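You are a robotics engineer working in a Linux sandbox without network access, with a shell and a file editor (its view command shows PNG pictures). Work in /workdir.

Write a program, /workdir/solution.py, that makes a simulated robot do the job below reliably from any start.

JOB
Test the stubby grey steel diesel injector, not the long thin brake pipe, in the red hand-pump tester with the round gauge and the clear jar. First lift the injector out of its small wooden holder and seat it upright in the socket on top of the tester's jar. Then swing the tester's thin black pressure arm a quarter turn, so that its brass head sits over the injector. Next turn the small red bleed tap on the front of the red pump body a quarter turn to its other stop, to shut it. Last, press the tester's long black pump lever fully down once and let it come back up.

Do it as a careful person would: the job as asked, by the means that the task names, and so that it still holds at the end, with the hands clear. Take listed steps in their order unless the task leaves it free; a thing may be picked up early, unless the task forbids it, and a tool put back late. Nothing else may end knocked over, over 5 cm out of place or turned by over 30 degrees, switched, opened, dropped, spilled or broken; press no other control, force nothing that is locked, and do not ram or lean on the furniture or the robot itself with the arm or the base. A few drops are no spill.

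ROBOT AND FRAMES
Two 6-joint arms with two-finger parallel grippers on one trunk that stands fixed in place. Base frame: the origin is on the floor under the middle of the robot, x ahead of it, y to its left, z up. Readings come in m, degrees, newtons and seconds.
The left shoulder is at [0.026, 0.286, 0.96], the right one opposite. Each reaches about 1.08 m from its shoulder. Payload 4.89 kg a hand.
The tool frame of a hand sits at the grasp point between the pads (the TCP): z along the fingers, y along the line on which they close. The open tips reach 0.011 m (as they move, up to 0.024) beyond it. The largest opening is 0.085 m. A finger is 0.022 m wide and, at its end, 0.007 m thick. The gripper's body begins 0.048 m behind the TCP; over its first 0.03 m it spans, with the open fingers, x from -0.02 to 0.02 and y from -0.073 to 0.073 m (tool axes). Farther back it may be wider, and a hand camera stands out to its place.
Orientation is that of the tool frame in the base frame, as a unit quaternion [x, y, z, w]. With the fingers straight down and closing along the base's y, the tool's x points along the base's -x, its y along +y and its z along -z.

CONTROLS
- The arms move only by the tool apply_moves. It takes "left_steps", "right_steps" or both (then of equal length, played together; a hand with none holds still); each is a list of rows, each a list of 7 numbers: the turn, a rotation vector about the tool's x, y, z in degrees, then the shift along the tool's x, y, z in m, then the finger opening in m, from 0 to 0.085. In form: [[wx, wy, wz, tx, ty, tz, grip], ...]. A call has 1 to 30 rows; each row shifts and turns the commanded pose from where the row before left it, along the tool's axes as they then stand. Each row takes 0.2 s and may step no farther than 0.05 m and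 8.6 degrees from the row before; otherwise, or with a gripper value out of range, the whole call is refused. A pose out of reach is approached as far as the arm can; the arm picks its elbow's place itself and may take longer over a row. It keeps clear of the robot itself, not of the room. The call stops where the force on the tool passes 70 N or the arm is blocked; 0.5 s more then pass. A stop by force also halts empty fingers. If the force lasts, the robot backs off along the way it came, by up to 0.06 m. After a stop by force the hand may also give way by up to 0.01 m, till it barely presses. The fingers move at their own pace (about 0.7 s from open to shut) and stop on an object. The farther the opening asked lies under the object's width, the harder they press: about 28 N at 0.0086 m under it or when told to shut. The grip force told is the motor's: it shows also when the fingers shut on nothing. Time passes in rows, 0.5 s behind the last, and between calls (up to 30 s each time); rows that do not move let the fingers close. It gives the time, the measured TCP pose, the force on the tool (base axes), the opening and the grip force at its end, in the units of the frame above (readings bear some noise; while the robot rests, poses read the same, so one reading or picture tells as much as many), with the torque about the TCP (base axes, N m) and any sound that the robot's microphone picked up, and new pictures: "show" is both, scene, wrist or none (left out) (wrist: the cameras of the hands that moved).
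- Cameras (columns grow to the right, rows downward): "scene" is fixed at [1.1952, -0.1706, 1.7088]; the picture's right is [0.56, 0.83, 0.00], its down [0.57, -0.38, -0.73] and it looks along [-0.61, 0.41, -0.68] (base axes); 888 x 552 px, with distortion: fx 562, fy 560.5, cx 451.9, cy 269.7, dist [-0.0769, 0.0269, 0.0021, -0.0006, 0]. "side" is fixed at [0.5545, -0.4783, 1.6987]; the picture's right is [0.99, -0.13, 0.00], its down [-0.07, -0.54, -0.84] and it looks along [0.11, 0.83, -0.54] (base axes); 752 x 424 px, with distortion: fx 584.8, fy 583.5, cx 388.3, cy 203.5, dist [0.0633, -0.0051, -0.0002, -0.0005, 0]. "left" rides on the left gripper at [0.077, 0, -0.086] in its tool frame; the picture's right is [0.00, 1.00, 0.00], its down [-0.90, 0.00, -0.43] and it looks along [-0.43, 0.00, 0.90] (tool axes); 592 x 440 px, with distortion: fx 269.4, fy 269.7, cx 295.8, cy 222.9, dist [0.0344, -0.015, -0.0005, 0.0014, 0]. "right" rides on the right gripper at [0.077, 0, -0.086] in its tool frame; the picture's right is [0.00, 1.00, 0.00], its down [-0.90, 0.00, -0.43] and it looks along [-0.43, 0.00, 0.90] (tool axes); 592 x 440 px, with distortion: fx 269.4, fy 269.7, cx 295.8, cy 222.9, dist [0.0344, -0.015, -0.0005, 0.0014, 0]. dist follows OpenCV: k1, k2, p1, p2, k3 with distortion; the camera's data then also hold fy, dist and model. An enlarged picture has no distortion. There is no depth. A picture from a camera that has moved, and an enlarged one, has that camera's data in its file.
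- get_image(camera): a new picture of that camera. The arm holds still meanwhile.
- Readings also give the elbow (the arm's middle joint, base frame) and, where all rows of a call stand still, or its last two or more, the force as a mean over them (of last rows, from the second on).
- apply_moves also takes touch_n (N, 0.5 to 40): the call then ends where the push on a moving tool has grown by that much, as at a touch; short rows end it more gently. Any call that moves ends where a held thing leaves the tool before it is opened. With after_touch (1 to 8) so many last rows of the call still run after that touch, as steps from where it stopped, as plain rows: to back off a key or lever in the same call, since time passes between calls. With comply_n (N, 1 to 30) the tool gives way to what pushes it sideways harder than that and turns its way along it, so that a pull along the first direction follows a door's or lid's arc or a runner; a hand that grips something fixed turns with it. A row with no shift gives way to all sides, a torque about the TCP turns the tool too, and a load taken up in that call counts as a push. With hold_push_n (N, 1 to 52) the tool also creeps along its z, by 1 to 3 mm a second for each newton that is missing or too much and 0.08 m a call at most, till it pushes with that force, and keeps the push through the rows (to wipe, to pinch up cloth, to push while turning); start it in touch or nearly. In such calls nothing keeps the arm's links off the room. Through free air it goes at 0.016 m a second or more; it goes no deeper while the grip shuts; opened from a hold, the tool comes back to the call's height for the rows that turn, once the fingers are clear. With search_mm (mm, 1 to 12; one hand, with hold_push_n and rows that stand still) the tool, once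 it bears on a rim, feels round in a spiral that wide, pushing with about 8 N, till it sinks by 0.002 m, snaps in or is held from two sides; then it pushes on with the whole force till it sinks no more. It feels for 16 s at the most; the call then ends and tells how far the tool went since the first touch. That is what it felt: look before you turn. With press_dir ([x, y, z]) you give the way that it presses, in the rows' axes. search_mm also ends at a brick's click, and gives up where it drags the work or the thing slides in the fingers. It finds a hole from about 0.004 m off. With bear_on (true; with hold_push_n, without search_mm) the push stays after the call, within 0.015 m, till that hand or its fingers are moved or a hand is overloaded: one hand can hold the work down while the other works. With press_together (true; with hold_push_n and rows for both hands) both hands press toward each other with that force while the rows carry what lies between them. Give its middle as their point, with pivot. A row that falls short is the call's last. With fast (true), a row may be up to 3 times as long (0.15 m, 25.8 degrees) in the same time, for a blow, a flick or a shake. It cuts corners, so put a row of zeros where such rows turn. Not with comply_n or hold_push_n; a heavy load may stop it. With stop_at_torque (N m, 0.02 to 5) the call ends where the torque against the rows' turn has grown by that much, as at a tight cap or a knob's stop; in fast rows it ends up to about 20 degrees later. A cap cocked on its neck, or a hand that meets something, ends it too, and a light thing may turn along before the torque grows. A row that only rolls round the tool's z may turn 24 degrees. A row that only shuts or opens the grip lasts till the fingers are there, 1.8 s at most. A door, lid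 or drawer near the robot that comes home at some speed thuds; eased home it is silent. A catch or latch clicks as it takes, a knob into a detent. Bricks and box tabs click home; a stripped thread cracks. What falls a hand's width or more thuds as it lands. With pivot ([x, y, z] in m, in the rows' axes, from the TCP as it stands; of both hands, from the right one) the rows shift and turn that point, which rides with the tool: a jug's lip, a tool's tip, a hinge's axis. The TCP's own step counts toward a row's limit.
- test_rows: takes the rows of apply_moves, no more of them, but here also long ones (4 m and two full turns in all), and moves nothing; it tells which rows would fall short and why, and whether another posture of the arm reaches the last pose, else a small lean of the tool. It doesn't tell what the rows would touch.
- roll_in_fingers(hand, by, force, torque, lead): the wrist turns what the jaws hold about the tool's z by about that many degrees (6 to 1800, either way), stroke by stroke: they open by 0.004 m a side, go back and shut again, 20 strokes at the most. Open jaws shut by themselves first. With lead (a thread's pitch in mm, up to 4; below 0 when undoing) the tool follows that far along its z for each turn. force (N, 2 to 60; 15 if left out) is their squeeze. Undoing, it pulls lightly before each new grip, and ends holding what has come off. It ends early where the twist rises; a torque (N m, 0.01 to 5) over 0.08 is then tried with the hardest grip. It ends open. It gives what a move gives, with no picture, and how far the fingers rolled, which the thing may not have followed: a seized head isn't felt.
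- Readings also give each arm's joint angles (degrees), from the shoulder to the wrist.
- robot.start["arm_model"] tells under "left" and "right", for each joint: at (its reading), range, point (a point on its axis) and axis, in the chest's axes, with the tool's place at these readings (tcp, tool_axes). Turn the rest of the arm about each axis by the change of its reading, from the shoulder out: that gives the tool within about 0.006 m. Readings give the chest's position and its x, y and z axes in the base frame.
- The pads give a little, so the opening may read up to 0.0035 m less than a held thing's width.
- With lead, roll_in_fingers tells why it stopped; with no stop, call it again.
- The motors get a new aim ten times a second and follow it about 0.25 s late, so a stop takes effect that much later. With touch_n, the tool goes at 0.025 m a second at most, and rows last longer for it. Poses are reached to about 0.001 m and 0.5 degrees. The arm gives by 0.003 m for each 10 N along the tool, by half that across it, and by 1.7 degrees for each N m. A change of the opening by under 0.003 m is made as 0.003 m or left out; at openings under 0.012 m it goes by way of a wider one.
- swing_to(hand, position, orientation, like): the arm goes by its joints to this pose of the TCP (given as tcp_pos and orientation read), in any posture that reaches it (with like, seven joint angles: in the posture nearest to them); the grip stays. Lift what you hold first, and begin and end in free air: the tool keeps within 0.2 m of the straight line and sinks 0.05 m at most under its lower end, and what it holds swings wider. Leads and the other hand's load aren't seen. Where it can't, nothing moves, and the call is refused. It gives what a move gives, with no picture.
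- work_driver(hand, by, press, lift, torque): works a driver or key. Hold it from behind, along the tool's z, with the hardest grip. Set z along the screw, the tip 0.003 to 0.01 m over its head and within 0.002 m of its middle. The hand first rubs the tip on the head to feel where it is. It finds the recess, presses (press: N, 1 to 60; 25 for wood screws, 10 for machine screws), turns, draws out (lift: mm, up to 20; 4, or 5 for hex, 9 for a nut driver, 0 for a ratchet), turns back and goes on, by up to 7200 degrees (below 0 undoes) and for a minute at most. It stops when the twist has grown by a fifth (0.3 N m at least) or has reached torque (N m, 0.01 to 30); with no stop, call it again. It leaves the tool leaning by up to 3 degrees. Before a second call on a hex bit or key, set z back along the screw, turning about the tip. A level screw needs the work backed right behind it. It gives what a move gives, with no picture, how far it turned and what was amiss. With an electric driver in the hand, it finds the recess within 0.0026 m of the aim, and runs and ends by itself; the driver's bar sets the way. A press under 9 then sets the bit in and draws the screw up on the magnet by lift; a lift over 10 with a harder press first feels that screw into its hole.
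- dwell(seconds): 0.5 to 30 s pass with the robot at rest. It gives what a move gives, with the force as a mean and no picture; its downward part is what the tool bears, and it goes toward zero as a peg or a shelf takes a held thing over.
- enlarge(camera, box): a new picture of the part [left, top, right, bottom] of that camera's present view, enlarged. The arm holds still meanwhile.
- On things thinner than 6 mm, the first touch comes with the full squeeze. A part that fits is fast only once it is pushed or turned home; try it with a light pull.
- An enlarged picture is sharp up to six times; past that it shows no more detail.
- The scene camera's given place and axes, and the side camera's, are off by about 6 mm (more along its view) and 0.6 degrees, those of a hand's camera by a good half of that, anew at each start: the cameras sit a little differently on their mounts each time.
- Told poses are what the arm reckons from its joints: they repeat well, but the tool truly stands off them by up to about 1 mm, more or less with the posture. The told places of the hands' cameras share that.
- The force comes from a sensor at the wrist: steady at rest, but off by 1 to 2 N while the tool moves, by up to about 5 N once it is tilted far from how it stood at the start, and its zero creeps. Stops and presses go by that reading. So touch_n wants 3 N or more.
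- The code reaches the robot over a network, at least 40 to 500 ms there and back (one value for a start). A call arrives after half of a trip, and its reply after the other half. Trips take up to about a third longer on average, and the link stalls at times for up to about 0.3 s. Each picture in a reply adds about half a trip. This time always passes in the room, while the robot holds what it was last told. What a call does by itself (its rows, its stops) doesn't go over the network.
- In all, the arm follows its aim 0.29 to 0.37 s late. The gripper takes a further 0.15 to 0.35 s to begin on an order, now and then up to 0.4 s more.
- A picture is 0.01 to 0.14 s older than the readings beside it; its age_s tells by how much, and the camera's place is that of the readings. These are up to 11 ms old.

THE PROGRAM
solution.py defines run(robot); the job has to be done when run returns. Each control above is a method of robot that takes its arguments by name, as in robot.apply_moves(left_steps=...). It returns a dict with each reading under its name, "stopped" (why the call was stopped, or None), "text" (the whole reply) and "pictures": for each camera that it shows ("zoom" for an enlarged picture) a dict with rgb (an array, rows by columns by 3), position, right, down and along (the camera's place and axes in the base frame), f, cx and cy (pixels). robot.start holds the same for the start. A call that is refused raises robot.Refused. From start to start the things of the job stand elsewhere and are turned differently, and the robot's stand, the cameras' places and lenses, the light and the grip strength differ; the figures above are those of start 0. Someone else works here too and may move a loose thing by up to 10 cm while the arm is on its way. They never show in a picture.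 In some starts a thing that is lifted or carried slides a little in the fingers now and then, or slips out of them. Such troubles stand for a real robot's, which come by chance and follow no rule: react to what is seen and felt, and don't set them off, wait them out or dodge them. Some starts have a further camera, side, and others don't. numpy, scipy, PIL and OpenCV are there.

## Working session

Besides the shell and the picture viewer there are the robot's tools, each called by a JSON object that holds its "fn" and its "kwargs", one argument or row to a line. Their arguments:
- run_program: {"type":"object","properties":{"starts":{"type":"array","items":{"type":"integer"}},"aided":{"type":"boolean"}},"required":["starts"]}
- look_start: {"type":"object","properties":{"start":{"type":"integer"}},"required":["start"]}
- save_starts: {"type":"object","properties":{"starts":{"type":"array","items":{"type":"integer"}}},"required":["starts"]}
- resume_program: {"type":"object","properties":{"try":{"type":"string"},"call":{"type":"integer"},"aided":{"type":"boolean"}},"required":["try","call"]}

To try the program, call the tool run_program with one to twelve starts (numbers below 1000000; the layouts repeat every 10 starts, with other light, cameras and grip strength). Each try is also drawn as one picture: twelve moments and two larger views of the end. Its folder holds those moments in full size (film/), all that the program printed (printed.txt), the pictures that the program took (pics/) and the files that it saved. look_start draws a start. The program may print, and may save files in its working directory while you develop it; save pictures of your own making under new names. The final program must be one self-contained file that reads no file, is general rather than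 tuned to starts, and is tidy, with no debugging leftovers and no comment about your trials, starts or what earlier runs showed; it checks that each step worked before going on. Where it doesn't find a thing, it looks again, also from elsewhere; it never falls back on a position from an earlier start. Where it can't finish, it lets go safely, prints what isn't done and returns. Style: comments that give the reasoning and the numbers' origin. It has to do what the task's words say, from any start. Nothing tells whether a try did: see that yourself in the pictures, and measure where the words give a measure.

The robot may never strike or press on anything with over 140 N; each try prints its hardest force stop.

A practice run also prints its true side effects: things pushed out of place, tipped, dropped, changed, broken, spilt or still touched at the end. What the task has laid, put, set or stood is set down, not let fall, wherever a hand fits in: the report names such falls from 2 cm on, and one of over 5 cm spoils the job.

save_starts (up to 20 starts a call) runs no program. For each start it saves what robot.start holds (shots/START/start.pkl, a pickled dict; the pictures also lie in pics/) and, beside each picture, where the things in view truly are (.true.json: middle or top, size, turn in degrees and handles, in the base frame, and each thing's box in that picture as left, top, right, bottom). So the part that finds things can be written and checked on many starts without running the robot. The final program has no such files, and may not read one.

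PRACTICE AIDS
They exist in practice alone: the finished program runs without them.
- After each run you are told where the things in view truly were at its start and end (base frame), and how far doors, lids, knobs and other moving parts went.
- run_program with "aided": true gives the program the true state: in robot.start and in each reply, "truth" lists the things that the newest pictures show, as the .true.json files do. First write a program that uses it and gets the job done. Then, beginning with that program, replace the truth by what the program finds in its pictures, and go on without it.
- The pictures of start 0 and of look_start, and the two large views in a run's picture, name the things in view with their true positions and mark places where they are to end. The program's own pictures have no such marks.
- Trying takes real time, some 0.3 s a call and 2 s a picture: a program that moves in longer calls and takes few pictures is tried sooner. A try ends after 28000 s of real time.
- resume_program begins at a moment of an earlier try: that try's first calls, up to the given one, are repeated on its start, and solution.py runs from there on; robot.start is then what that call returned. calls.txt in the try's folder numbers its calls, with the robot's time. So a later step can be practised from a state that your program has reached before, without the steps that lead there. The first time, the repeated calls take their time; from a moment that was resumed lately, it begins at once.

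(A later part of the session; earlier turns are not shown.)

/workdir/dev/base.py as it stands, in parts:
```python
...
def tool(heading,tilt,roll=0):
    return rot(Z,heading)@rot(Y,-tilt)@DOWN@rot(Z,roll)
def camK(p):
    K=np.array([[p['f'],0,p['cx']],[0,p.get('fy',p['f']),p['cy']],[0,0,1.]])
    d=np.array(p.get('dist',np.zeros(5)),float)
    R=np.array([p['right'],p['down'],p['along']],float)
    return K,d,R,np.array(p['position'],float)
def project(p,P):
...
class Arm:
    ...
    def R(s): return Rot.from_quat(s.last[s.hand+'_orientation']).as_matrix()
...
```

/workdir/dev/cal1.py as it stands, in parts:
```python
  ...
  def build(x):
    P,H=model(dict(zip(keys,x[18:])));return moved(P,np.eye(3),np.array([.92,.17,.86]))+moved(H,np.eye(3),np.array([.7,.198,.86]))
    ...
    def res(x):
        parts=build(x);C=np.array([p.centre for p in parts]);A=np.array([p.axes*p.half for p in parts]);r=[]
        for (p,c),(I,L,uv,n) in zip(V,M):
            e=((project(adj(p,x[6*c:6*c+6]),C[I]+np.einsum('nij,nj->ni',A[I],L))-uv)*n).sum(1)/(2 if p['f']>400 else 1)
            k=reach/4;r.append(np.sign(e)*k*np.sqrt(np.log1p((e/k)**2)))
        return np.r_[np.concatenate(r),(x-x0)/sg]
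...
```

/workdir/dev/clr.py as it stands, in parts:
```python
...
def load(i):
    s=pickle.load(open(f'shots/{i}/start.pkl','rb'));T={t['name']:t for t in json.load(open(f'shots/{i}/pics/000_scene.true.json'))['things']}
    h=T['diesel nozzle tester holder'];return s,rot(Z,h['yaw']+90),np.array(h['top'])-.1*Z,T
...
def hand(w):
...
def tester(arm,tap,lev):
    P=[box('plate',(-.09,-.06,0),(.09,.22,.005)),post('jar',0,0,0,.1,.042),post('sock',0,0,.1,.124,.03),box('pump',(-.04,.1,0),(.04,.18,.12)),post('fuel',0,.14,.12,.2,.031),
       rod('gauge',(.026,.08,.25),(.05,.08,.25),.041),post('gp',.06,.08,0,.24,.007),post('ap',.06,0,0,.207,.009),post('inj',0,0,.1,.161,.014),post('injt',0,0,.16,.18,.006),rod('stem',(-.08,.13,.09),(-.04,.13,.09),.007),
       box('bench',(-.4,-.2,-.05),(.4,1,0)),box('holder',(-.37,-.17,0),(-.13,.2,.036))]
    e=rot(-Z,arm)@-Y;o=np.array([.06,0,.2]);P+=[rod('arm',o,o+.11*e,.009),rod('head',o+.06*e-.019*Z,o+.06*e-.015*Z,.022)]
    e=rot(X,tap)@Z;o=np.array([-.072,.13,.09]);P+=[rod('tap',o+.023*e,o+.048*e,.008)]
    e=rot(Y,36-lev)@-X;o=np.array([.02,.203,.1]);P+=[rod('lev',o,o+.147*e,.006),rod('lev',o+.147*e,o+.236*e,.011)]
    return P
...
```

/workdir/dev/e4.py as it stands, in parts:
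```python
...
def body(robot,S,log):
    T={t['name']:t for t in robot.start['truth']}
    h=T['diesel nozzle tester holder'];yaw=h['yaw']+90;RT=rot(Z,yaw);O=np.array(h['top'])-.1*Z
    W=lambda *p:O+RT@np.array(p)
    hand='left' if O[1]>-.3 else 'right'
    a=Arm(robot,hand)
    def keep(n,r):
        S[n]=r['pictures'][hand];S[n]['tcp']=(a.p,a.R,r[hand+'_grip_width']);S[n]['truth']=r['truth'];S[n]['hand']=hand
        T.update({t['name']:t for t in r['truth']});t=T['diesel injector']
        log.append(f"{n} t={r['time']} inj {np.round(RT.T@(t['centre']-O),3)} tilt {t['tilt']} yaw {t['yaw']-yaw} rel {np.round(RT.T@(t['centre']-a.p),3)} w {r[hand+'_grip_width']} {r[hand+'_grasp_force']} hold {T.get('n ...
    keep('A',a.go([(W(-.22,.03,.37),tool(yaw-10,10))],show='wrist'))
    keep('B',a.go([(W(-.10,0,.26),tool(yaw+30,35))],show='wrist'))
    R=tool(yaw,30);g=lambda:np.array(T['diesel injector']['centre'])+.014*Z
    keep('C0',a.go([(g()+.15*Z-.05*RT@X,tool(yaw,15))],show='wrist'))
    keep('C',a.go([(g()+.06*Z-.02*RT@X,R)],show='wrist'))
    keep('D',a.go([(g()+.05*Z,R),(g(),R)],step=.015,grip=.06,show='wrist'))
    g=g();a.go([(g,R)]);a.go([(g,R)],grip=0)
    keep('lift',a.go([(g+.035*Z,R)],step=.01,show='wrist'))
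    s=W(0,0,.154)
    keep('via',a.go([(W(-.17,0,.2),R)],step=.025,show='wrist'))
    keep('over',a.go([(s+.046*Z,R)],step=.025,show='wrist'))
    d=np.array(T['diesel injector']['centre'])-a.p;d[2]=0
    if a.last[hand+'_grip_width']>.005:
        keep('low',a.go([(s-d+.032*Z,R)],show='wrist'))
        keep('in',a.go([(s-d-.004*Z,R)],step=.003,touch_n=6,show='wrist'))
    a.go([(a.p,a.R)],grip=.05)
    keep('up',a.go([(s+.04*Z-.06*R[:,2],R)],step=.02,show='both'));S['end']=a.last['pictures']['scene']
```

View /tmp/m1.png

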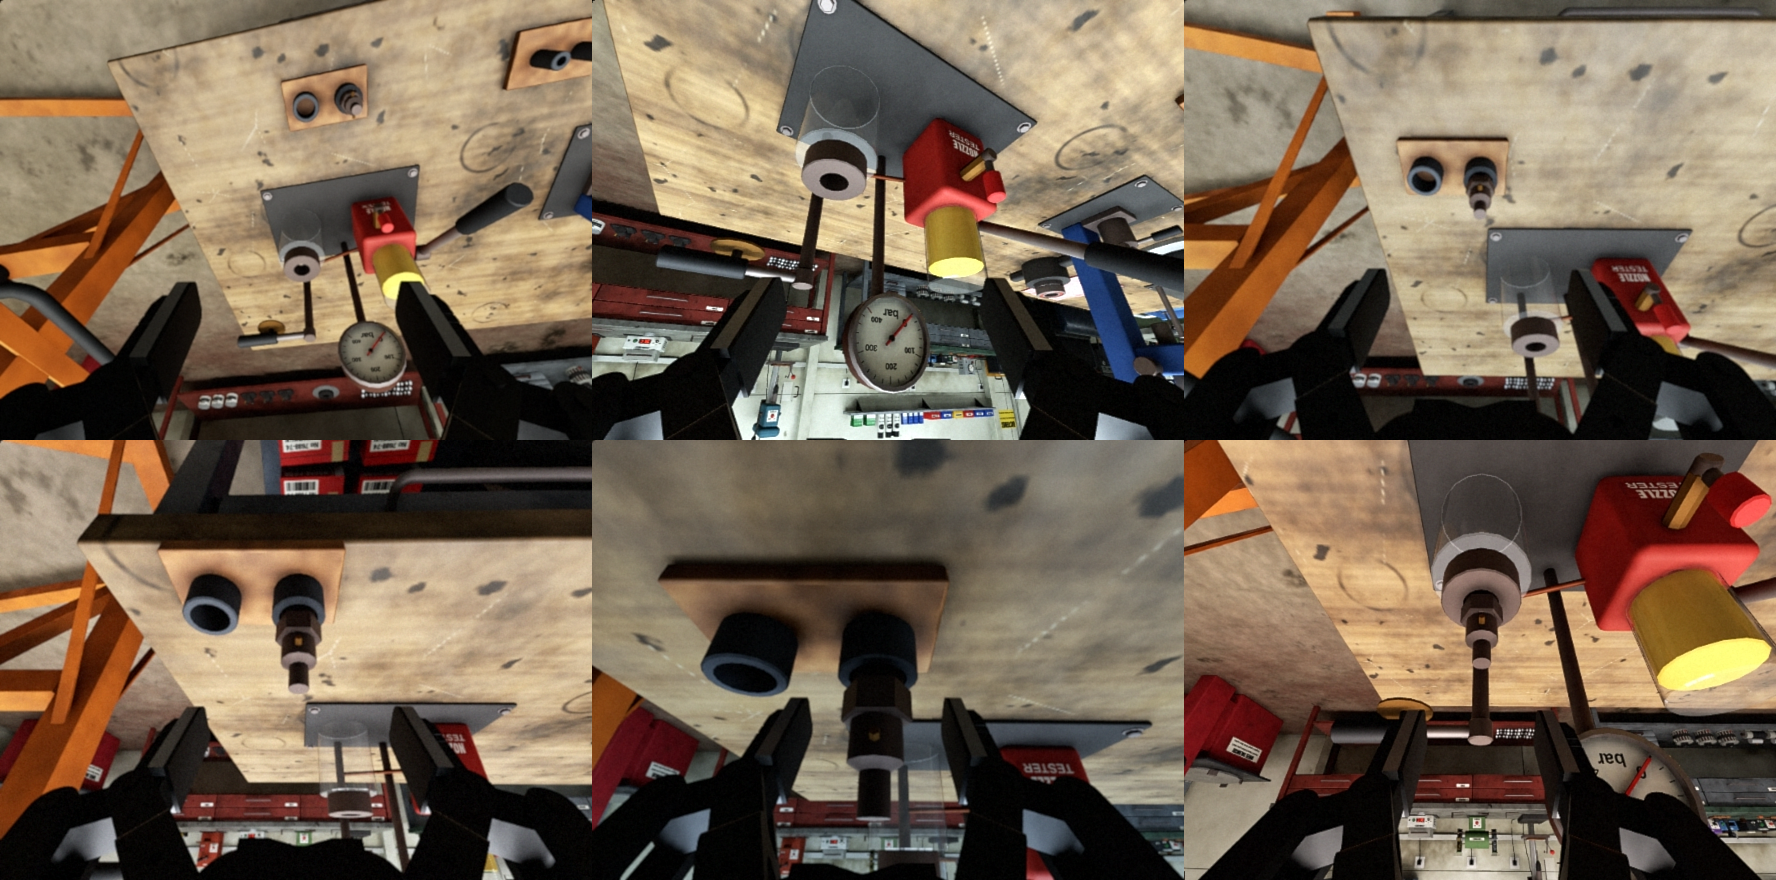

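```bash
cd /workdir; mkdir -p src; cat > src/a_head.py <<'E'
"""Test a diesel injector in the hand-pump nozzle tester.

The tester, the injector and its holder are described as boxes and cylinders.
They are found by correlating a rough rendering with the pictures and then
placed precisely by fitting their outlines to the pictures' edges. All motions
are laid out in the tester's frame, checked for reach and clearance before they
are made, and confirmed afterwards by touch and by sight.

Lengths are in metres, angles in degrees. The things' sizes and colours were
measured in close-up pictures; the gripper's come from the robot's data.

Tester frame: origin on the bench top under the socket, x from the tester's
front to its back, y from the jar towards the pump, z up.
"""
from collections import namedtuple
from itertools import product

import cv2
import numpy as np
from scipy.spatial.transform import Rotation

X, Y, Z = np.eye(3)


class NotDone(Exception):
    """A step could not be carried out or confirmed."""


# ------------------------------------------------------------------ geometry

def unit(v):
    v = np.asarray(v, float)
    return v / (np.linalg.norm(v, axis=-1, keepdims=True) + 1e-12)


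def rot(axis, degrees):
    return Rotation.from_rotvec(unit(axis) * degrees, degrees=True).as_matrix()


def angle_between(a, b):
    return np.degrees(np.arccos(np.clip(unit(a) @ unit(b), -1, 1)))


def heading_of(v):
    return np.degrees(np.arctan2(v[1], v[0]))


class Pose:
    """A frame: its origin p and its axes, the columns of R."""

    def __init__(self, p=(0, 0, 0), R=np.eye(3)):
        self.p, self.R = np.array(p, float), R

    def __matmul__(self, other):
        if isinstance(other, Pose):
            return Pose(self @ other.p, self.R @ other.R)
        return np.asarray(other, float) @ self.R.T + self.p

    def inverse(self):
        return Pose(-self.p @ self.R, self.R.T)

    def shifted(self, by):
        return Pose(self.p + by, self.R)

    def backed(self, by):
        return self.shifted(-by * self.R[:, 2])

    def steps_to(self, goal, step, turn):
        """Evenly spaced poses on the straight way to goal, goal included."""
        spin = Rotation.from_matrix(self.R.T @ goal.R).as_rotvec(degrees=True)
        angle = np.linalg.norm(spin)
        count = int(max(np.linalg.norm(goal.p - self.p) / step, angle / turn)) + 1
        return [Pose(self.p + s * (goal.p - self.p), self.R @ rot(spin, s * angle))
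                for s in np.arange(1, count + 1) / count]


# A box, or a cylinder about its third axis. Paint is the colour of its upward
# and of its upright faces; parts without paint are not looked for in pictures.
Part = namedtuple('Part', 'name round centre axes half paint')


def box(name, low, high, paint=None):
    low, high = np.array(low, float), np.array(high, float)
    return Part(name, False, (low + high) / 2, np.eye(3), abs(high - low) / 2, paint)


def rod(name, a, b, radius, paint=None):
    a, b = np.array(a, float), np.array(b, float)
    z = unit(b - a)
    x = unit(np.cross((0.36, 0.8, 0.48), z))  # any direction along which no part lies
    return Part(name, True, (a + b) / 2, np.column_stack([x, np.cross(z, x), z]),
                np.array([radius, radius, np.linalg.norm(b - a) / 2]), paint)


def post(name, x, y, bottom, top, radius, paint=None):
    return rod(name, (x, y, bottom), (x, y, top), radius, paint)


def placed(parts, pose):
    return [q._replace(centre=pose @ q.centre, axes=pose.R @ q.axes) for q in parts]


def distance_to(part, points):
    """Distance of points from a part's surface, negative inside."""
    q = abs((points - part.centre) @ part.axes)
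    d = np.c_[np.hypot(q[:, 0], q[:, 1]), q[:, 2]] - part.half[1:] if part.round else q - part.half
    return np.linalg.norm(np.maximum(d, 0), axis=1) + np.minimum(d.max(1), 0)


def ray_depth(part, eye, rays):
    """How far each ray from eye runs till it meets the part; inf if it misses."""
    o = (eye - part.centre) @ part.axes / part.half
    d = rays @ part.axes / part.half + 1e-12
    near, far = np.minimum((-1 - o) / d, (1 - o) / d), np.maximum((-1 - o) / d, (1 - o) / d)
    if part.round:
        a, b = (d[:, :2] ** 2).sum(1), d[:, :2] @ o[:2]
        root = np.sqrt(np.maximum(b * b - a * (o[:2] @ o[:2] - 1), 0))
        near, far = np.maximum(near[:, 2], (-b - root) / a), np.minimum(far[:, 2], (-b + root) / a)
    else:
        near, far = near.max(1), far.min(1)
    return np.where((near < far) & (near > 0), near, np.inf)


def outline(part, eye, spacing):
    """Points and tangents of the part's edges seen from eye, in units of its half sizes."""
    o = (eye - part.centre) @ part.axes / part.half
    points, tangents, lines = [np.empty((0, 3))], [np.empty((0, 3))], []
    if part.round:
        away, facing = np.hypot(o[0], o[1]), np.arctan2(o[1], o[0])
        flat = part.half[2] < 0.0003  # the mouth of a bore: one circle and no flanks
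        if away > 1 and not flat:
            flanks = facing + np.array([-1, 1]) * np.arccos(1 / away)
            lines = [(np.cos(a) * X + np.sin(a) * Y, Z) for a in flanks]
        count = int(np.clip(2 * np.pi * part.half[0] / spacing, 8, 48))
        for end in (1,) if flat else (-1, 1):
            a = np.arange(count) * 2 * np.pi / count
            a = a[(end * o[2] > 1) | (away * np.cos(a - facing) > 1), None]
            points.append(np.cos(a) * X + np.sin(a) * Y + end * Z)
            tangents.append(np.cos(a) * Y - np.sin(a) * X)
    else:
        for (along, u, v), s, t in product(((X, Y, Z), (Y, Z, X), (Z, X, Y)), (-1, 1), (-1, 1)):
            if (s * o @ u > 1) != (t * o @ v > 1):
                lines.append((s * u + t * v, along))
    for middle, along in lines:
        count = int(np.clip(2 * part.half @ along / spacing, 1, 30))
        points.append(middle + ((2 * np.arange(count)[:, None] + 1) / count - 1) * along)
        tangents.append(np.tile(along, (count, 1)))
    return np.vstack(points), np.vstack(tangents)


# ---------------------------------------------------------------- the things

BENCH_HEIGHT = 0.86  # where the search begins; the edge fit then measures it

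BENCH = ((180, 155, 120), (180, 155, 120))
WOOD = ((205, 150, 100), (80, 45, 25))
PLATE = ((78, 76, 78), (30, 30, 30))
BLACK = ((70, 74, 80), (22, 22, 24))
HOLE = ((25, 22, 22), (25, 22, 22))
STEEL = ((150, 135, 135), (48, 36, 32))
RED = ((225, 65, 65), (125, 22, 20))
FUEL = ((250, 245, 130), (160, 130, 40))
BRASS = ((185, 135, 65), (90, 60, 25))

SOCKET_FLOOR, SOCKET_RIM = 0.100, 0.124
PLATE_TOP = 0.005
HOLDER_TOP, CUP_RIM, CUP_SPACING = 0.012, 0.035, 0.06
INJECTOR_LENGTH, HEX_RADIUS = 0.08, 0.0135


class Control(namedtuple('Control', 'name pivot axis rest travel grip radius')):
    """A hinged handle. It points along rest and turns about axis by travel to its
    other stop; grip gives the span of its sleeve from the pivot, radius its radius."""

    def direction(self, angle):
        return rot(self.axis, angle) @ self.rest

    def point(self, angle, distance):
        return np.array(self.pivot) + distance * self.direction(angle)

    def onward(self, angle):
        return np.cross(self.axis, self.direction(angle))

    def parts(self, angle, shank_radius, paint):
        inner, outer = (self.point(angle, distance) for distance in self.grip)
        return [rod(self.name, self.point(angle, 0.008), inner, shank_radius, STEEL),
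                rod(self.name, inner, outer, self.radius, paint)]


PRESSURE_ARM = Control('pressure arm', (0.06, 0, 0.2), -Z, -Y, 90, (0.049, 0.109), 0.009)
TAP = Control('bleed tap', (-0.072, 0.13, 0.09), X, Z, 90, (0.023, 0.048), 0.008)
LEVER = Control('pump lever', (0.02, 0.203, 0.1), -Y, rot(Y, 36) @ -X, 35, (0.147, 0.236), 0.011)

# The brass head hangs under the pressure arm: its distance from the pivot, its
# radius, and how far its rim lies under the arm's axis.
HEAD_AT, HEAD_RADIUS, HEAD_DROP = 0.06, 0.022, 0.014


def tester_parts(arm=0, tap=0, lever=0):
    head = PRESSURE_ARM.point(arm, HEAD_AT) - HEAD_DROP * Z
    return [
        box('plate', (-0.09, -0.06, 0), (0.09, 0.22, PLATE_TOP), PLATE),
        *(post('bolt', x, y, PLATE_TOP, 0.0065, 0.0077, STEEL)
          for x, y in product((-0.078, 0.078), (-0.048, 0.208))),
        post('jar', 0, 0, PLATE_TOP, SOCKET_FLOOR, 0.041),
        post('socket', 0, 0, SOCKET_FLOOR, SOCKET_RIM, 0.0297, STEEL),
        post('socket', 0, 0, SOCKET_RIM, SOCKET_RIM + 0.0002, 0.013, HOLE),
        box('pump', (-0.038, 0.102, PLATE_TOP), (0.038, 0.178, 0.118), RED),
        post('fuel', 0, 0.14, 0.12, 0.1805, 0.028, FUEL),
        post('reservoir', 0, 0.14, 0.12, 0.2, 0.031),
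        rod('gauge', (0.026, 0.08, 0.25), (0.049, 0.08, 0.25), 0.04, STEEL),
        post('gauge post', 0.06, 0.08, PLATE_TOP, 0.233, 0.0066, STEEL),
        post('arm post', 0.06, 0, PLATE_TOP, 0.193, 0.0066, STEEL),
        post('arm post', 0.06, 0, 0.193, 0.207, 0.0092, STEEL),
        rod('tap stem', (-0.08, 0.13, 0.09), (-0.04, 0.13, 0.09), 0.007, BRASS),
        rod('head', head - 0.003 * Z, head, HEAD_RADIUS - 0.0005, BRASS),
        *PRESSURE_ARM.parts(arm, 0.0047, BLACK),
        *TAP.parts(tap, 0.004, RED),
        *LEVER.parts(lever, 0.006, BLACK)]


# The injector stands on the origin along z; the holder's origin is the floor of the cup it is in.
INJECTOR = [post('injector', 0, 0, bottom, top, radius, STEEL) for bottom, top, radius in (
    (0, 0.006, 0.007), (0.006, 0.032, 0.011), (0.032, 0.045, HEX_RADIUS),
    (0.045, 0.061, 0.011), (0.061, INJECTOR_LENGTH, 0.006))]
HOLDER = [
    box('holder', (-0.03, -CUP_SPACING - 0.029, -HOLDER_TOP), (0.03, 0.029, 0), WOOD),
    *(post('cup', 0, y, 0, CUP_RIM - HOLDER_TOP, 0.0184, BLACK) for y in (0, -CUP_SPACING)),
    *(post('cup', 0, y, CUP_RIM - HOLDER_TOP, CUP_RIM - HOLDER_TOP + 0.0002, 0.0132, HOLE)
      for y in (0, -CUP_SPACING))]

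# --------------------------------------------------------------- the gripper

OPEN = 0.085
PAD_HALF_WIDTH, PAD_THICKNESS, PAD_LENGTH = 0.011, 0.0075, 0.0375


def tip_reach(opening):
    """How far the tips lie beyond the TCP: they swing on links 57.5 mm long,
    from 11 mm when open to 24 mm when shut."""
    return np.sqrt(0.0575 ** 2 - (opening / 2 - 0.0057) ** 2) - 0.033


def pad_parts(opening):
    tip = tip_reach(opening)
    return [box('pad', (-PAD_HALF_WIDTH, side * opening / 2, tip - PAD_LENGTH),
                (PAD_HALF_WIDTH, side * (opening / 2 + PAD_THICKNESS), tip), BLACK)
            for side in (-1, 1)]


def string_of_balls(a, b, radius):
    count = int(np.linalg.norm(np.subtract(b, a)) / radius) + 2
    return np.c_[np.linspace(a, b, count), np.full(count, radius)]


def hand_balls(opening):
    """The gripper as balls (x, y, z, radius) in the tool frame."""
    half, tip = opening / 2, tip_reach(opening)
    balls = [string_of_balls((0, 0, -0.1), (0, 0, -0.24), 0.04),  # body and wrist
             [(0.085, 0, -0.1, 0.025), (-0.052, 0, -0.105, 0.03)]]  # camera; box opposite it
    for x, y in product((-1, 1), (-1, 1)):
        for a, b, radius in (  # pad, outer link, inner link
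                ((0.007, half + 0.004, tip - 0.004), (0.007, half + 0.007, tip - 0.037), 0.004),
                ((0.006, half + 0.022, tip - 0.05), (0.006, 0.052 + half / 4, tip - 0.09), 0.01),
                ((0.01, half + 0.009, tip - 0.047), (0.01, 0.02, -0.075), 0.009)):
            balls.append(string_of_balls(a, b, radius) * (x, y, 1, 1))
    return np.vstack(balls)


def tool_axes(heading, tilt, roll=0):
    """Fingers tilted from straight down towards heading; unrolled, the camera trails below."""
    return rot(Z, heading) @ rot(Y, -tilt) @ np.diag([-1.0, 1, -1]) @ rot(Z, roll)


E
cat > src/b_see.py <<'E'
# -------------------------------------------------------------------- seeing

def tone(rgb):
    """Log brightness and two log colour contrasts, so that light and cast become offsets."""
    r, g, b = np.moveaxis(np.log(np.asarray(rgb, np.float32) + 25), -1, 0)
    return np.stack([(r + g + b) / 3, 1.5 * (r - g), 1.5 * (g - b)], -1)


def sample(image, pixels):
    pixels = pixels.astype(np.float32)
    return cv2.remap(image, pixels[..., 0], pixels[..., 1], cv2.INTER_LINEAR,
                     borderMode=cv2.BORDER_REPLICATE)


class Mount:
    """How far a camera sits off its told place: a rotation vector (radians) and a shift."""

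    def __init__(self, on_hand):
        self.error = np.zeros(6)
        # The stated 0.6 degrees and 6 mm, and a good half of that on a hand.
        self.spread = np.repeat([0.0105, 0.006], 3) * (0.55 if on_hand else 1)


class View:
    """One picture with its camera; for a hand's camera also the tool's pose and opening."""

    def __init__(self, picture, mount, tool=None, opening=OPEN):
        self.mount, self.rgb = mount, picture['rgb']
        self.told = Pose(picture['position'],
                         np.column_stack([picture[k] for k in ('right', 'down', 'along')]))
        self.focal = np.array([picture['f'], picture.get('fy', picture['f'])])
        self.middle = np.array([picture['cx'], picture['cy']])
        self.dist = np.array(picture.get('dist', np.zeros(5)), float)
        self.size = np.array(self.rgb.shape[1::-1])
        # The root brings out edges between dark things.
        self.smooth = cv2.GaussianBlur(16 * np.sqrt(self.rgb.astype(np.float32) + 8), (0, 0), 0.8)
        self.tone = tone(cv2.GaussianBlur(self.rgb, (0, 0), 1.2))
        self.hidden = np.zeros(self.rgb.shape[:2], np.uint8)
        self.pads = []
        if tool is not None:
            self.pads = placed(pad_parts(opening), tool)
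            self._mask_gripper(tool, opening)

    def _mask_gripper(self, tool, opening):
        for *centre, radius in hand_balls(opening):
            local = self.pose().inverse() @ (tool @ centre)
            if unit(local)[2] > 0.5:
                pixel = self.project(tool @ centre)
                reach = self.focal[0] * (radius + 0.002) / local[2]
                cv2.circle(self.hidden, (int(pixel[0]), int(pixel[1])), int(reach), 1, -1)

    def pose(self):
        error = self.mount.error
        return self.told @ Pose(error[3:], Rotation.from_rotvec(error[:3]).as_matrix())

    def project(self, points):
        local = self.pose().inverse() @ points
        depth = np.maximum(local[..., 2], 1e-3)
        x, y = local[..., 0] / depth, local[..., 1] / depth
        k1, k2, p1, p2, k3 = self.dist
        r2 = np.minimum(x * x + y * y, 2.5)  # beyond the corners the polynomial would fold back
        k = 1 + r2 * (k1 + r2 * (k2 + r2 * k3))
        bent = np.stack([x * k + 2 * p1 * x * y + p2 * (r2 + 2 * x * x),
                         y * k + 2 * p2 * x * y + p1 * (r2 + 2 * y * y)], -1)
        return bent * self.focal + self.middle

    def rays(self, pixels):
        bent = (np.reshape(pixels, (-1, 1, 2)) - self.middle) / self.focal
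        flat = cv2.undistortPoints(bent, np.eye(3), self.dist).reshape(-1, 2)
        return unit(np.c_[flat, np.ones(len(flat))]) @ self.pose().R.T

    def on_level(self, pixels, height):
        eye, rays = self.pose().p, self.rays(pixels)
        return eye + rays * (height - eye[2]) / np.minimum(rays[:, 2:], -1e-3)

    def shows(self, pixels):
        """Which pixels lie inside the picture and beside the gripper."""
        inside = ((pixels > 3) & (pixels < self.size - 4)).all(-1)
        column, row = pixels[inside].astype(int).T
        inside[inside] = self.hidden[row, column] == 0
        return inside


def render(view, parts, level, cells):
    """A rough picture of parts and a border of bench: surface points, their colours,
    and which of them lie on the parts."""
    parts = [q for q in parts if q.paint]
    eye = view.pose().p
    cube = np.array(list(product((-1, 1), repeat=3)))
    corners = view.project(np.vstack([q.centre + (cube * q.half) @ q.axes.T for q in parts]))
    step = np.sqrt(np.prod(np.ptp(corners, axis=0) + 1) / cells)
    low, high = corners.min(0) - 2 * step, corners.max(0) + 2.5 * step
    grid = np.dstack(np.meshgrid(*(np.arange(a, b, step) for a, b in zip(low, high))))
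    rays, points = view.rays(grid), view.on_level(grid, level)
    colours = np.tile(np.array(BENCH[0], float), (len(rays), 1))
    depths = np.array([ray_depth(q, eye, rays) for q in parts])
    solid = np.isfinite(depths.min(0))
    for index, q in enumerate(parts):
        own = solid & (depths.argmin(0) == index)
        points[own] = eye + rays[own] * depths[index, own, None]
        local = (points[own] - q.centre) @ q.axes / q.half
        normal = local * (abs(local) > 0.9999)
        if q.round:
            normal = np.where(abs(local[:, 2:]) > 0.9999, local * Z, local * (X + Y))
        lit = np.clip(normal @ q.axes[2], 0, 1)[:, None]
        colours[own] = lit * q.paint[0] + (1 - lit) * q.paint[1]
    keep = cv2.dilate(solid.reshape(grid.shape[:2]).astype(np.uint8), np.ones((5, 5))).ravel() > 0
    return points[keep], colours[keep], solid[keep]


def correlate(view, image, points, expected, shifts):
    """For each shift of points, the correlation of image with expected, and the share seen."""
    pixels = view.project(points + shifts[:, None])
    weight = view.shows(pixels)[..., None].astype(np.float32)
    count = weight.sum(1, keepdims=True) + 1e-6
    a, b = ((v - (v * weight).sum(1, keepdims=True) / count) * weight
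            for v in (np.atleast_3d(sample(image, pixels)), expected[None].astype(np.float32)))
    aa, bb = (a * a).sum((1, 2)), (b * b).sum((1, 2))
    # A pattern with under half the expected contrast, such as a stain, is marked down.
    score = (a * b).sum((1, 2)) / np.sqrt(np.maximum(aa, bb / 4) * bb + 1e-9)
    return score, weight.mean((1, 2))


def likeness(views, parts, level, shifts, cells):
    """How well the views show parts at each shift, from -1 to 1."""
    total, seen = np.zeros(len(shifts)), np.zeros(len(shifts))
    for view in views:
        if view.shows(view.project(parts[0].centre + shifts)).any():
            points, colours, _ = render(view, parts, level, cells)
            score, share = correlate(view, view.tone, points, tone(colours), shifts)
            total, seen = total + score * share, seen + share
    return total / np.maximum(seen, max(1, len(views) / 2))


def square_of_shifts(half, step):
    span = np.arange(-half, half + step / 2, step)
    return np.array([(x, y, 0) for x in span for y in span])


def edge_samples(view, parts, screens=(), with_pads=False):
    """The outline of parts where nothing hides it, every 4 pixels: for each point its
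    part, its place on the part, its pixel and the edge's normal in the picture."""
    eye, count = view.pose().p, len(parts)
    parts = [*parts, *view.pads] if with_pads else parts
    rows = []
    for index, q in enumerate(parts):
        if q.paint:
            local, tangent = outline(q, eye, 4 * np.linalg.norm(q.centre - eye) / view.focal[0])
            rows.append(np.c_[np.full(len(local), index), local, q.centre + (local * q.half) @ q.axes.T,
                              unit((tangent * q.half) @ q.axes.T)])
    owner, local, points, tangents = np.split(np.vstack(rows), [1, 4, 7], axis=1)
    owner, pixels = owner[:, 0].astype(int), view.project(points)
    seen = view.shows(pixels) | (owner >= count)
    rays, depth = unit(points - eye), np.linalg.norm(points - eye, axis=1)
    for index, q in enumerate([*parts, *screens]):
        if q.paint:
            seen &= (ray_depth(q, eye, rays) > depth - 0.0008) | (owner == index)
    normals = unit(view.project(points + 1e-4 * tangents) - pixels)[:, ::-1] * (1, -1)
    return owner[seen], local[seen], pixels[seen], normals[seen]


def nearest_edges(view, pixels, normals, reach):
    """Offset along each normal to the likeliest edge within reach pixels, and its contrast."""
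    if not len(pixels):
        return np.empty(0), np.empty(0)
    offsets = np.arange(-np.ceil(reach) - 1.5, np.ceil(reach) + 1.6, 0.5)
    line = pixels[:, None] + offsets[:, None] * normals[:, None]
    along = normals[:, None, ::-1] * (1, -1)
    profile = np.mean([sample(view.smooth, line + s * along) for s in (-1.5, 0, 1.5)], axis=0)
    slope = np.linalg.norm(profile[:, 2:] - profile[:, :-2], axis=2)
    before, here, after, offsets = slope[:, :-2], slope[:, 1:-1], slope[:, 2:], offsets[2:-2]
    peak = (here >= before) & (here > after) & (here > 6)  # 6 lies above the grain
    best = (peak * np.sqrt(here) * np.exp(-(offsets / reach) ** 2)).argmax(1)
    before, here, after, peak = (v[np.arange(len(best)), best] for v in (before, here, after, peak))
    between = 0.25 * (before - after) / np.minimum(before - 2 * here + after, -1e-6)
    return offsets[best] + peak * between, peak * here


def in_pixels(view, parts, length):
    return length * view.focal[0] / np.linalg.norm(parts[0].centre - view.pose().p)


def support(views, parts, screens=()):
    """The share of the parts' visible outline that has an edge within 0.7 mm or a pixel."""
    hits = []
    for view in views:
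        _, _, pixels, normals = edge_samples(view, parts, screens)
        near = max(1, in_pixels(view, parts, 0.0007))
        offset, contrast = nearest_edges(view, pixels, normals, 2 * near)
        hits.extend(np.minimum(contrast / 12, 1) * (abs(offset) < near))
    return np.sum(hits) / max(len(hits), 20)


def fit(build, start, spread, views, reach, screens=(), calibrate=False):
    """The values for which the outline of build(values) lies best on the views' edges.

    Robust Gauss-Newton steps, while the search for edges narrows from reach to
    two pixels. Spread says how far each value may be expected to lie from start.
    With calibrate the cameras' mounts are solved for too; the finger pads, whose
    place is known, then tie a hand's camera to its tool.
    """
    mounts = list(dict.fromkeys(view.mount for view in views)) if calibrate else []
    count = len(start)
    prior = np.r_[start, np.zeros(6 * len(mounts))]
    spread = np.concatenate([spread, *(mount.spread for mount in mounts)])
    values = np.concatenate([start, *(mount.error for mount in mounts)]).astype(float)

    def apply(values):
        for mount, error in zip(mounts, values[count:].reshape(-1, 6)):
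            mount.error = error
        return build(values[:count])

    def misses(values, matches):
        parts, result = apply(values), []
        for view, owner, local, target, normals in matches:
            shown = [*parts, *view.pads]
            centres = np.array([q.centre for q in shown])[owner]
            frames = np.array([q.axes * q.half for q in shown])[owner]
            points = centres + np.einsum('nij,nj->ni', frames, local)
            result.append(((view.project(points) - target) * normals).sum(1))
        return np.concatenate(result)

    for length in np.r_[reach, np.geomspace(reach, 0.001, 6), 0.001]:
        parts, matches = apply(values), []
        for view in views:
            window = max(2, in_pixels(view, parts, length))
            owner, local, pixels, normals = edge_samples(view, parts, screens, calibrate)
            offset, contrast = nearest_edges(view, pixels, normals, window)
            found = contrast > 0
            # Misses are counted in quarters of the window.
            matches.append((view, owner[found], local[found],
                            (pixels + offset[:, None] * normals)[found], normals[found] * 4 / window))
        miss = misses(values, matches)
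        slopes = np.column_stack([(misses(values + 0.01 * nudge, matches) - miss) / 0.01
                                  for nudge in np.diag(spread)])
        step = np.zeros(len(values))
        for _ in range(4):
            weighted = slopes.T / (1 + (miss + slopes @ step) ** 2)
            step = -np.linalg.solve(weighted @ slopes + np.eye(len(values)),
                                    weighted @ miss + (values - prior) / spread)
        values = values + step * spread
    apply(values)
    return values[:count]


def fit_pose(parts, pose, spread, views, reach, screens=(), calibrate=False):
    """Refine the pose of rigid parts. Spread: shifts along and turns about the pose's axes."""
    def varied(v):
        return pose @ Pose(v[:3], Rotation.from_rotvec(v[3:], degrees=True).as_matrix())

    return varied(fit(lambda v: placed(parts, varied(v)), np.zeros(6), spread, views, reach,
                      screens, calibrate))


def find_tester(view):
    """The likeliest pose of the tester in one picture, and its likeness.

    Each large red patch within the arms' reach is tried as the pump, turned every way.
    """
    red = (view.tone[..., 1] - np.median(view.tone[..., 1]) > 0.75).astype(np.uint8)
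    _, _, stats, centres = cv2.connectedComponentsWithStats(
        cv2.morphologyEx(red, cv2.MORPH_CLOSE, np.ones((5, 5))))
    parts = tester_parts()
    pump = next(q.centre for q in parts if q.name == 'pump')

    def best_near(spot, headings, shifts):
        found = []
        for heading in headings:
            pose = Pose(spot, rot(Z, heading)) @ Pose(-pump)
            scores = likeness([view], placed(parts, pose), BENCH_HEIGHT, shifts, 1200)
            found.append((scores.max(), heading, pose.shifted(shifts[scores.argmax()])))
        return max(found, key=lambda entry: entry[0])

    best = 0, None
    for index in 1 + np.argsort(-stats[1:, cv2.CC_STAT_AREA])[:12]:
        spot = view.on_level(centres[index], BENCH_HEIGHT + pump[2])[0]
        pixel_size = np.linalg.norm(spot - view.pose().p) / view.focal[0]
        # Of the pump's faces, about 100 cm2 in sight, a tenth must show.
        if np.hypot(*spot[:2]) < 1.5 and 0.001 < stats[index, cv2.CC_STAT_AREA] * pixel_size ** 2 < 0.05:
            _, heading, pose = best_near(spot, range(0, 360, 15), square_of_shifts(0.045, 0.015))
            score, _, pose = best_near(pose @ pump, heading + np.arange(-9, 10, 3),
                                       square_of_shifts(0.016, 0.004))
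            if score > best[0]:
                best = score, pose
    return best


def peaks(spots, scores, count):
    """Indices of the best scores whose spots lie at least 25 mm apart."""
    scores, chosen = scores.copy(), []
    for _ in range(count):
        chosen.append(scores.argmax())
        scores[np.linalg.norm(spots - spots[chosen[-1]], axis=1) < 0.025] = -np.inf
    return chosen


def bench_tiles(tester):
    """Middles of 12 cm tiles that cover the bench round the tester as far as an arm reaches."""
    return [tester @ (x, y, 0) for x, y in product(np.arange(-0.36, 0.25, 0.12), np.arange(-0.24, 0.61, 0.12))]


def find_holder(views, tester):
    """The likeliest pose of the holder with the injector in it, and its likeness.

    The injector in its cup looks the same from all sides, so that is swept over the
    bench first. The whole holder, with its wide cups, then tells it from the brake
    pipe's, whose cups are half as wide.
    """
    level, shifts = tester.p[2], square_of_shifts(0.06, 0.005)
    core = [post('holder', 0, 0, -HOLDER_TOP, 0, 0.027, WOOD), HOLDER[1], *INJECTOR]
    tiles = [tile + HOLDER_TOP * Z for tile in bench_tiles(tester)]
    spots = np.vstack([tile + shifts for tile in tiles])
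    scores = np.concatenate([likeness(views, placed(core, Pose(tile)), level, shifts, 160) for tile in tiles])
    found, shifts = [], square_of_shifts(0.006, 0.003)
    for index, heading in product(peaks(spots, scores, 6), range(0, 360, 15)):
        pose = Pose(spots[index], tester.R @ rot(Z, heading))
        scores = likeness(views, placed(HOLDER + INJECTOR, pose), level, shifts, 500)
        found.append((scores.max(), pose.shifted(shifts[scores.argmax()])))
    return max(found, key=lambda entry: entry[0])


E
cat > dev/lib.py <<'E'
import os; os.environ['OMP_NUM_THREADS']='1';os.environ['OPENBLAS_NUM_THREADS']='1'
import pickle,json,time,glob,sys
for f in sorted(glob.glob('/workdir/src/*.py')): exec(compile(open(f).read(),f,'exec'))
np.set_printoptions(precision=2,suppress=True,linewidth=170)
def true_tester(things):
    T={t['name']:t for t in things};h=T['diesel nozzle tester holder'];R=rot(Z,h['yaw']+90)
    o=[np.array(h['top'])-.1*Z]
    for n,p in(('pressure pipe',(.06,0,.2)),('bleed tap',(-.072,.13,.09)),('pump lever',(.02,.195,.1))):
        if 'diesel nozzle tester '+n in T:o.append(T['diesel nozzle tester '+n]['pivot']-R@p)
    return Pose(np.mean(o,0),R),np.array(T['diesel injector']['centre'])-.04*Z
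def shot(i):
    s=pickle.load(open(f'/workdir/shots/{i}/start.pkl','rb'));return (s,*true_tester(json.load(open(f'/workdir/shots/{i}/pics/000_scene.true.json'))['things']))
def err(true,pose):
    d=true.inverse()@pose;return np.r_[d.p*1e3,Rotation.from_matrix(d.R).as_rotvec(degrees=True)]
def draw(view,parts,scale=1.5,pads=False,mask=False):
    _,_,uv,n=edge_samples(view,parts,(),pads);rgb=view.rgb.copy()
    if mask: rgb[view.hidden>0,2]=120
    im=cv2.resize(rgb,None,fx=scale,fy=scale,interpolation=cv2.INTER_CUBIC)[...,::-1].copy()
    for u in uv: cv2.circle(im,tuple(np.round((u+.5)*scale-.5).astype(int)),1,(0,255,0),-1)
    return im
E
cat > dev/t1.py <<'E'
from lib import *
for i in range(20):
    s,T,foot=shot(i);out=f'{i} ';V=[]
    for c in('scene','side'):
        v=View(s['pictures'][c],Mount(False));t=time.time();sc,p=find_tester(v);V.append(v)
        out+=f'{c} {sc:.2f} {err(T,p)[[0,1,5]].round(0) if p else None} {time.time()-t:.1f}s '
        if p:
            p=fit_pose(tester_parts(),p,[.02,.02,.003,.01,.01,5],[v],.012);out+=f'sup {support([v],placed(tester_parts(),p)):.2f} {err(T,p)[[0,1,5]].round(0)} | '
    t=time.time();sc,h=find_holder(V[:1],T);out+=f'holder {sc:.2f} {err(Pose(foot,T.R),h)[[0,1,5]].round(0)} {time.time()-t:.1f}s'
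    print(out,flush=True)
E
cd dev; python3 t1.py
```

```text
0 scene 0.85 [3. 6. 0.] 3.1s sup 0.84 [ 1.  7. -0.] | side 0.78 [-3. -4.  0.] 0.5s sup 0.86 [-5. -5. -0.] | holder 0.79 [5. 7. 0.] 2.2s
1 scene 0.77 [ -8. -20.  -0.] 3.7s sup 0.60 [-10. -21.   0.] | side 0.78 [ 4. -8. -0.] 2.6s sup 0.80 [ 4. -6. -0.] | holder 0.76 [ -8. -24.   0.] 2.1s
2 scene 0.82 [7. 1. 0.] 2.0s sup 0.88 [ 8.  1. -0.] | side 0.52 [-5. -3.  0.] 5.8s sup 0.81 [-4.  0. -0.] | holder 0.74 [10.  1.  0.] 1.6s
3 scene 0.60 [7. 4. 0.] 4.1s sup 0.73 [ 6.  4. -0.] | side 0.82 [ 2. -4.  0.] 3.5s sup 0.88 [ 1. -4. -0.] | holder 0.83 [ 9. 12.  0.] 1.4s
4 scene 0.81 [-11.   1.  -0.] 1.8s sup 0.78 [-11.  -1.  -0.] | side 0.81 [ 3. -6. -0.] 0.5s sup 0.88 [ 2. -5. -0.] | holder 0.80 [-15.   3.   0.] 1.6s
5 scene 0.75 [12. -4. -0.] 2.4s sup 0.82 [11. -3.  0.] | side 0.84 [-8.  1. -0.] 1.9s sup 0.83 [-8.  2. -0.] | holder 0.84 [10. -5.  0.] 1.8s
6 scene 0.59 [ 5. -1. -0.] 3.8s sup 0.77 [ 5. -3. -0.] | side 0.79 [-4. -6. -0.] 3.7s sup 0.86 [-1. -7.  0.] | holder 0.74 [  8. -56. 180.] 1.8s
7 scene 0.80 [-2. -5.  0.] 3.6s sup 0.80 [-5. -3. -0.] | side 0.68 [ 1. -6.  0.] 1.3s sup 0.77 [ 3. -9. -0.] | holder 0.66 [ 0. -5.  0.] 1.7s
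8 scene 0.85 [10.  1.  0.] 0.9s sup 0.85 [10. -5. -0.] | side 0.29 [-1128.  -207.  -171.] 1.8s sup 0.20 [-1124.  -207.  -171.] | holder 0.77 [ 7. -2.  0.] 1.6s
9 scene 0.83 [ 6. -8. -0.] 4.0s sup 0.84 [ 6. -8.  0.] | side 0.81 [-1. -4. -0.] 3.4s sup 0.83 [-3. -3.  0.] | holder 0.77 [  7. -10.   0.] 1.7s
10 scene 0.78 [4. 9. 0.] 3.6s sup 0.72 [ 3. 11. -1.] | side 0.83 [ 5. -7.  0.] 1.1s sup 0.87 [ 4. -8. -0.] | holder 0.81 [ 3. 12.  0.] 1.3s
11 scene 0.86 [-5. 12. -0.] 0.5s sup 0.79 [-6. 11. -0.] | side 0.61 [-7. -5. -0.] 3.6s sup 0.78 [-5. -4.  0.] | holder 0.78 [-6. 12.  0.] 1.7s
12 scene 0.85 [ 3. 14.  0.] 0.5s sup 0.87 [1. 7. 0.] | side 0.71 [-5.  2.  0.] 1.8s sup 0.80 [-5.  3. -0.] | holder 0.85 [0. 9. 0.] 1.5s
13 scene 0.86 [-4. -0.  0.] 1.4s sup 0.82 [-3. -3. -0.] | side 0.46 [-2.  3.  0.] 5.2s sup 0.85 [-0. -0. -0.] | holder 0.78 [-4. -0.  0.] 1.7s
14 scene 0.75 [ 5. 10. -0.] 4.4s sup 0.72 [9. 9. 0.] | side 0.73 [ -5. -10.  -0.] 2.8s sup 0.73 [-6. -5.  0.] | holder 0.74 [5. 9. 0.] 1.5s
15 scene 0.84 [14.  3. -0.] 3.5s sup 0.89 [13.  7. -1.] | side 0.59 [-0. -9. -0.] 4.7s sup 0.81 [ 1. -6.  0.] | holder 0.78 [18.  5.  0.] 2.2s
16 scene 0.84 [-2.  1. -0.] 1.4s sup 0.87 [-1.  3. -0.] | side 0.57 [-1.  1. -0.] 4.3s sup 0.81 [ 1. -1.  0.] | holder 0.69 [  4. -59. 180.] 1.6s
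17 scene 0.84 [-11.  -4.   0.] 3.8s sup 0.67 [-11.  -3.  -0.] | side 0.62 [-5. -8.  0.] 1.9s sup 0.80 [-4. -9. -0.] | holder 0.58 [  67.  320. -105.] 2.1s
18 scene 0.81 [-7. 10.  0.] 1.5s sup 0.83 [-7.  8.  0.] | side 0.73 [ -5. -12.   0.] 1.9s sup 0.79 [ -5. -12.  -0.] | holder 0.73 [-7.  9.  0.] 1.5s
19 scene 0.73 [-9.  7. -0.] 2.9s sup 0.80 [-11.   5.  -0.] | side 0.81 [-11.   1.  -0.] 2.8s sup 0.75 [-11.  -2.   0.] | holder 0.82 [-11.   8.   0.] 1.2s
```

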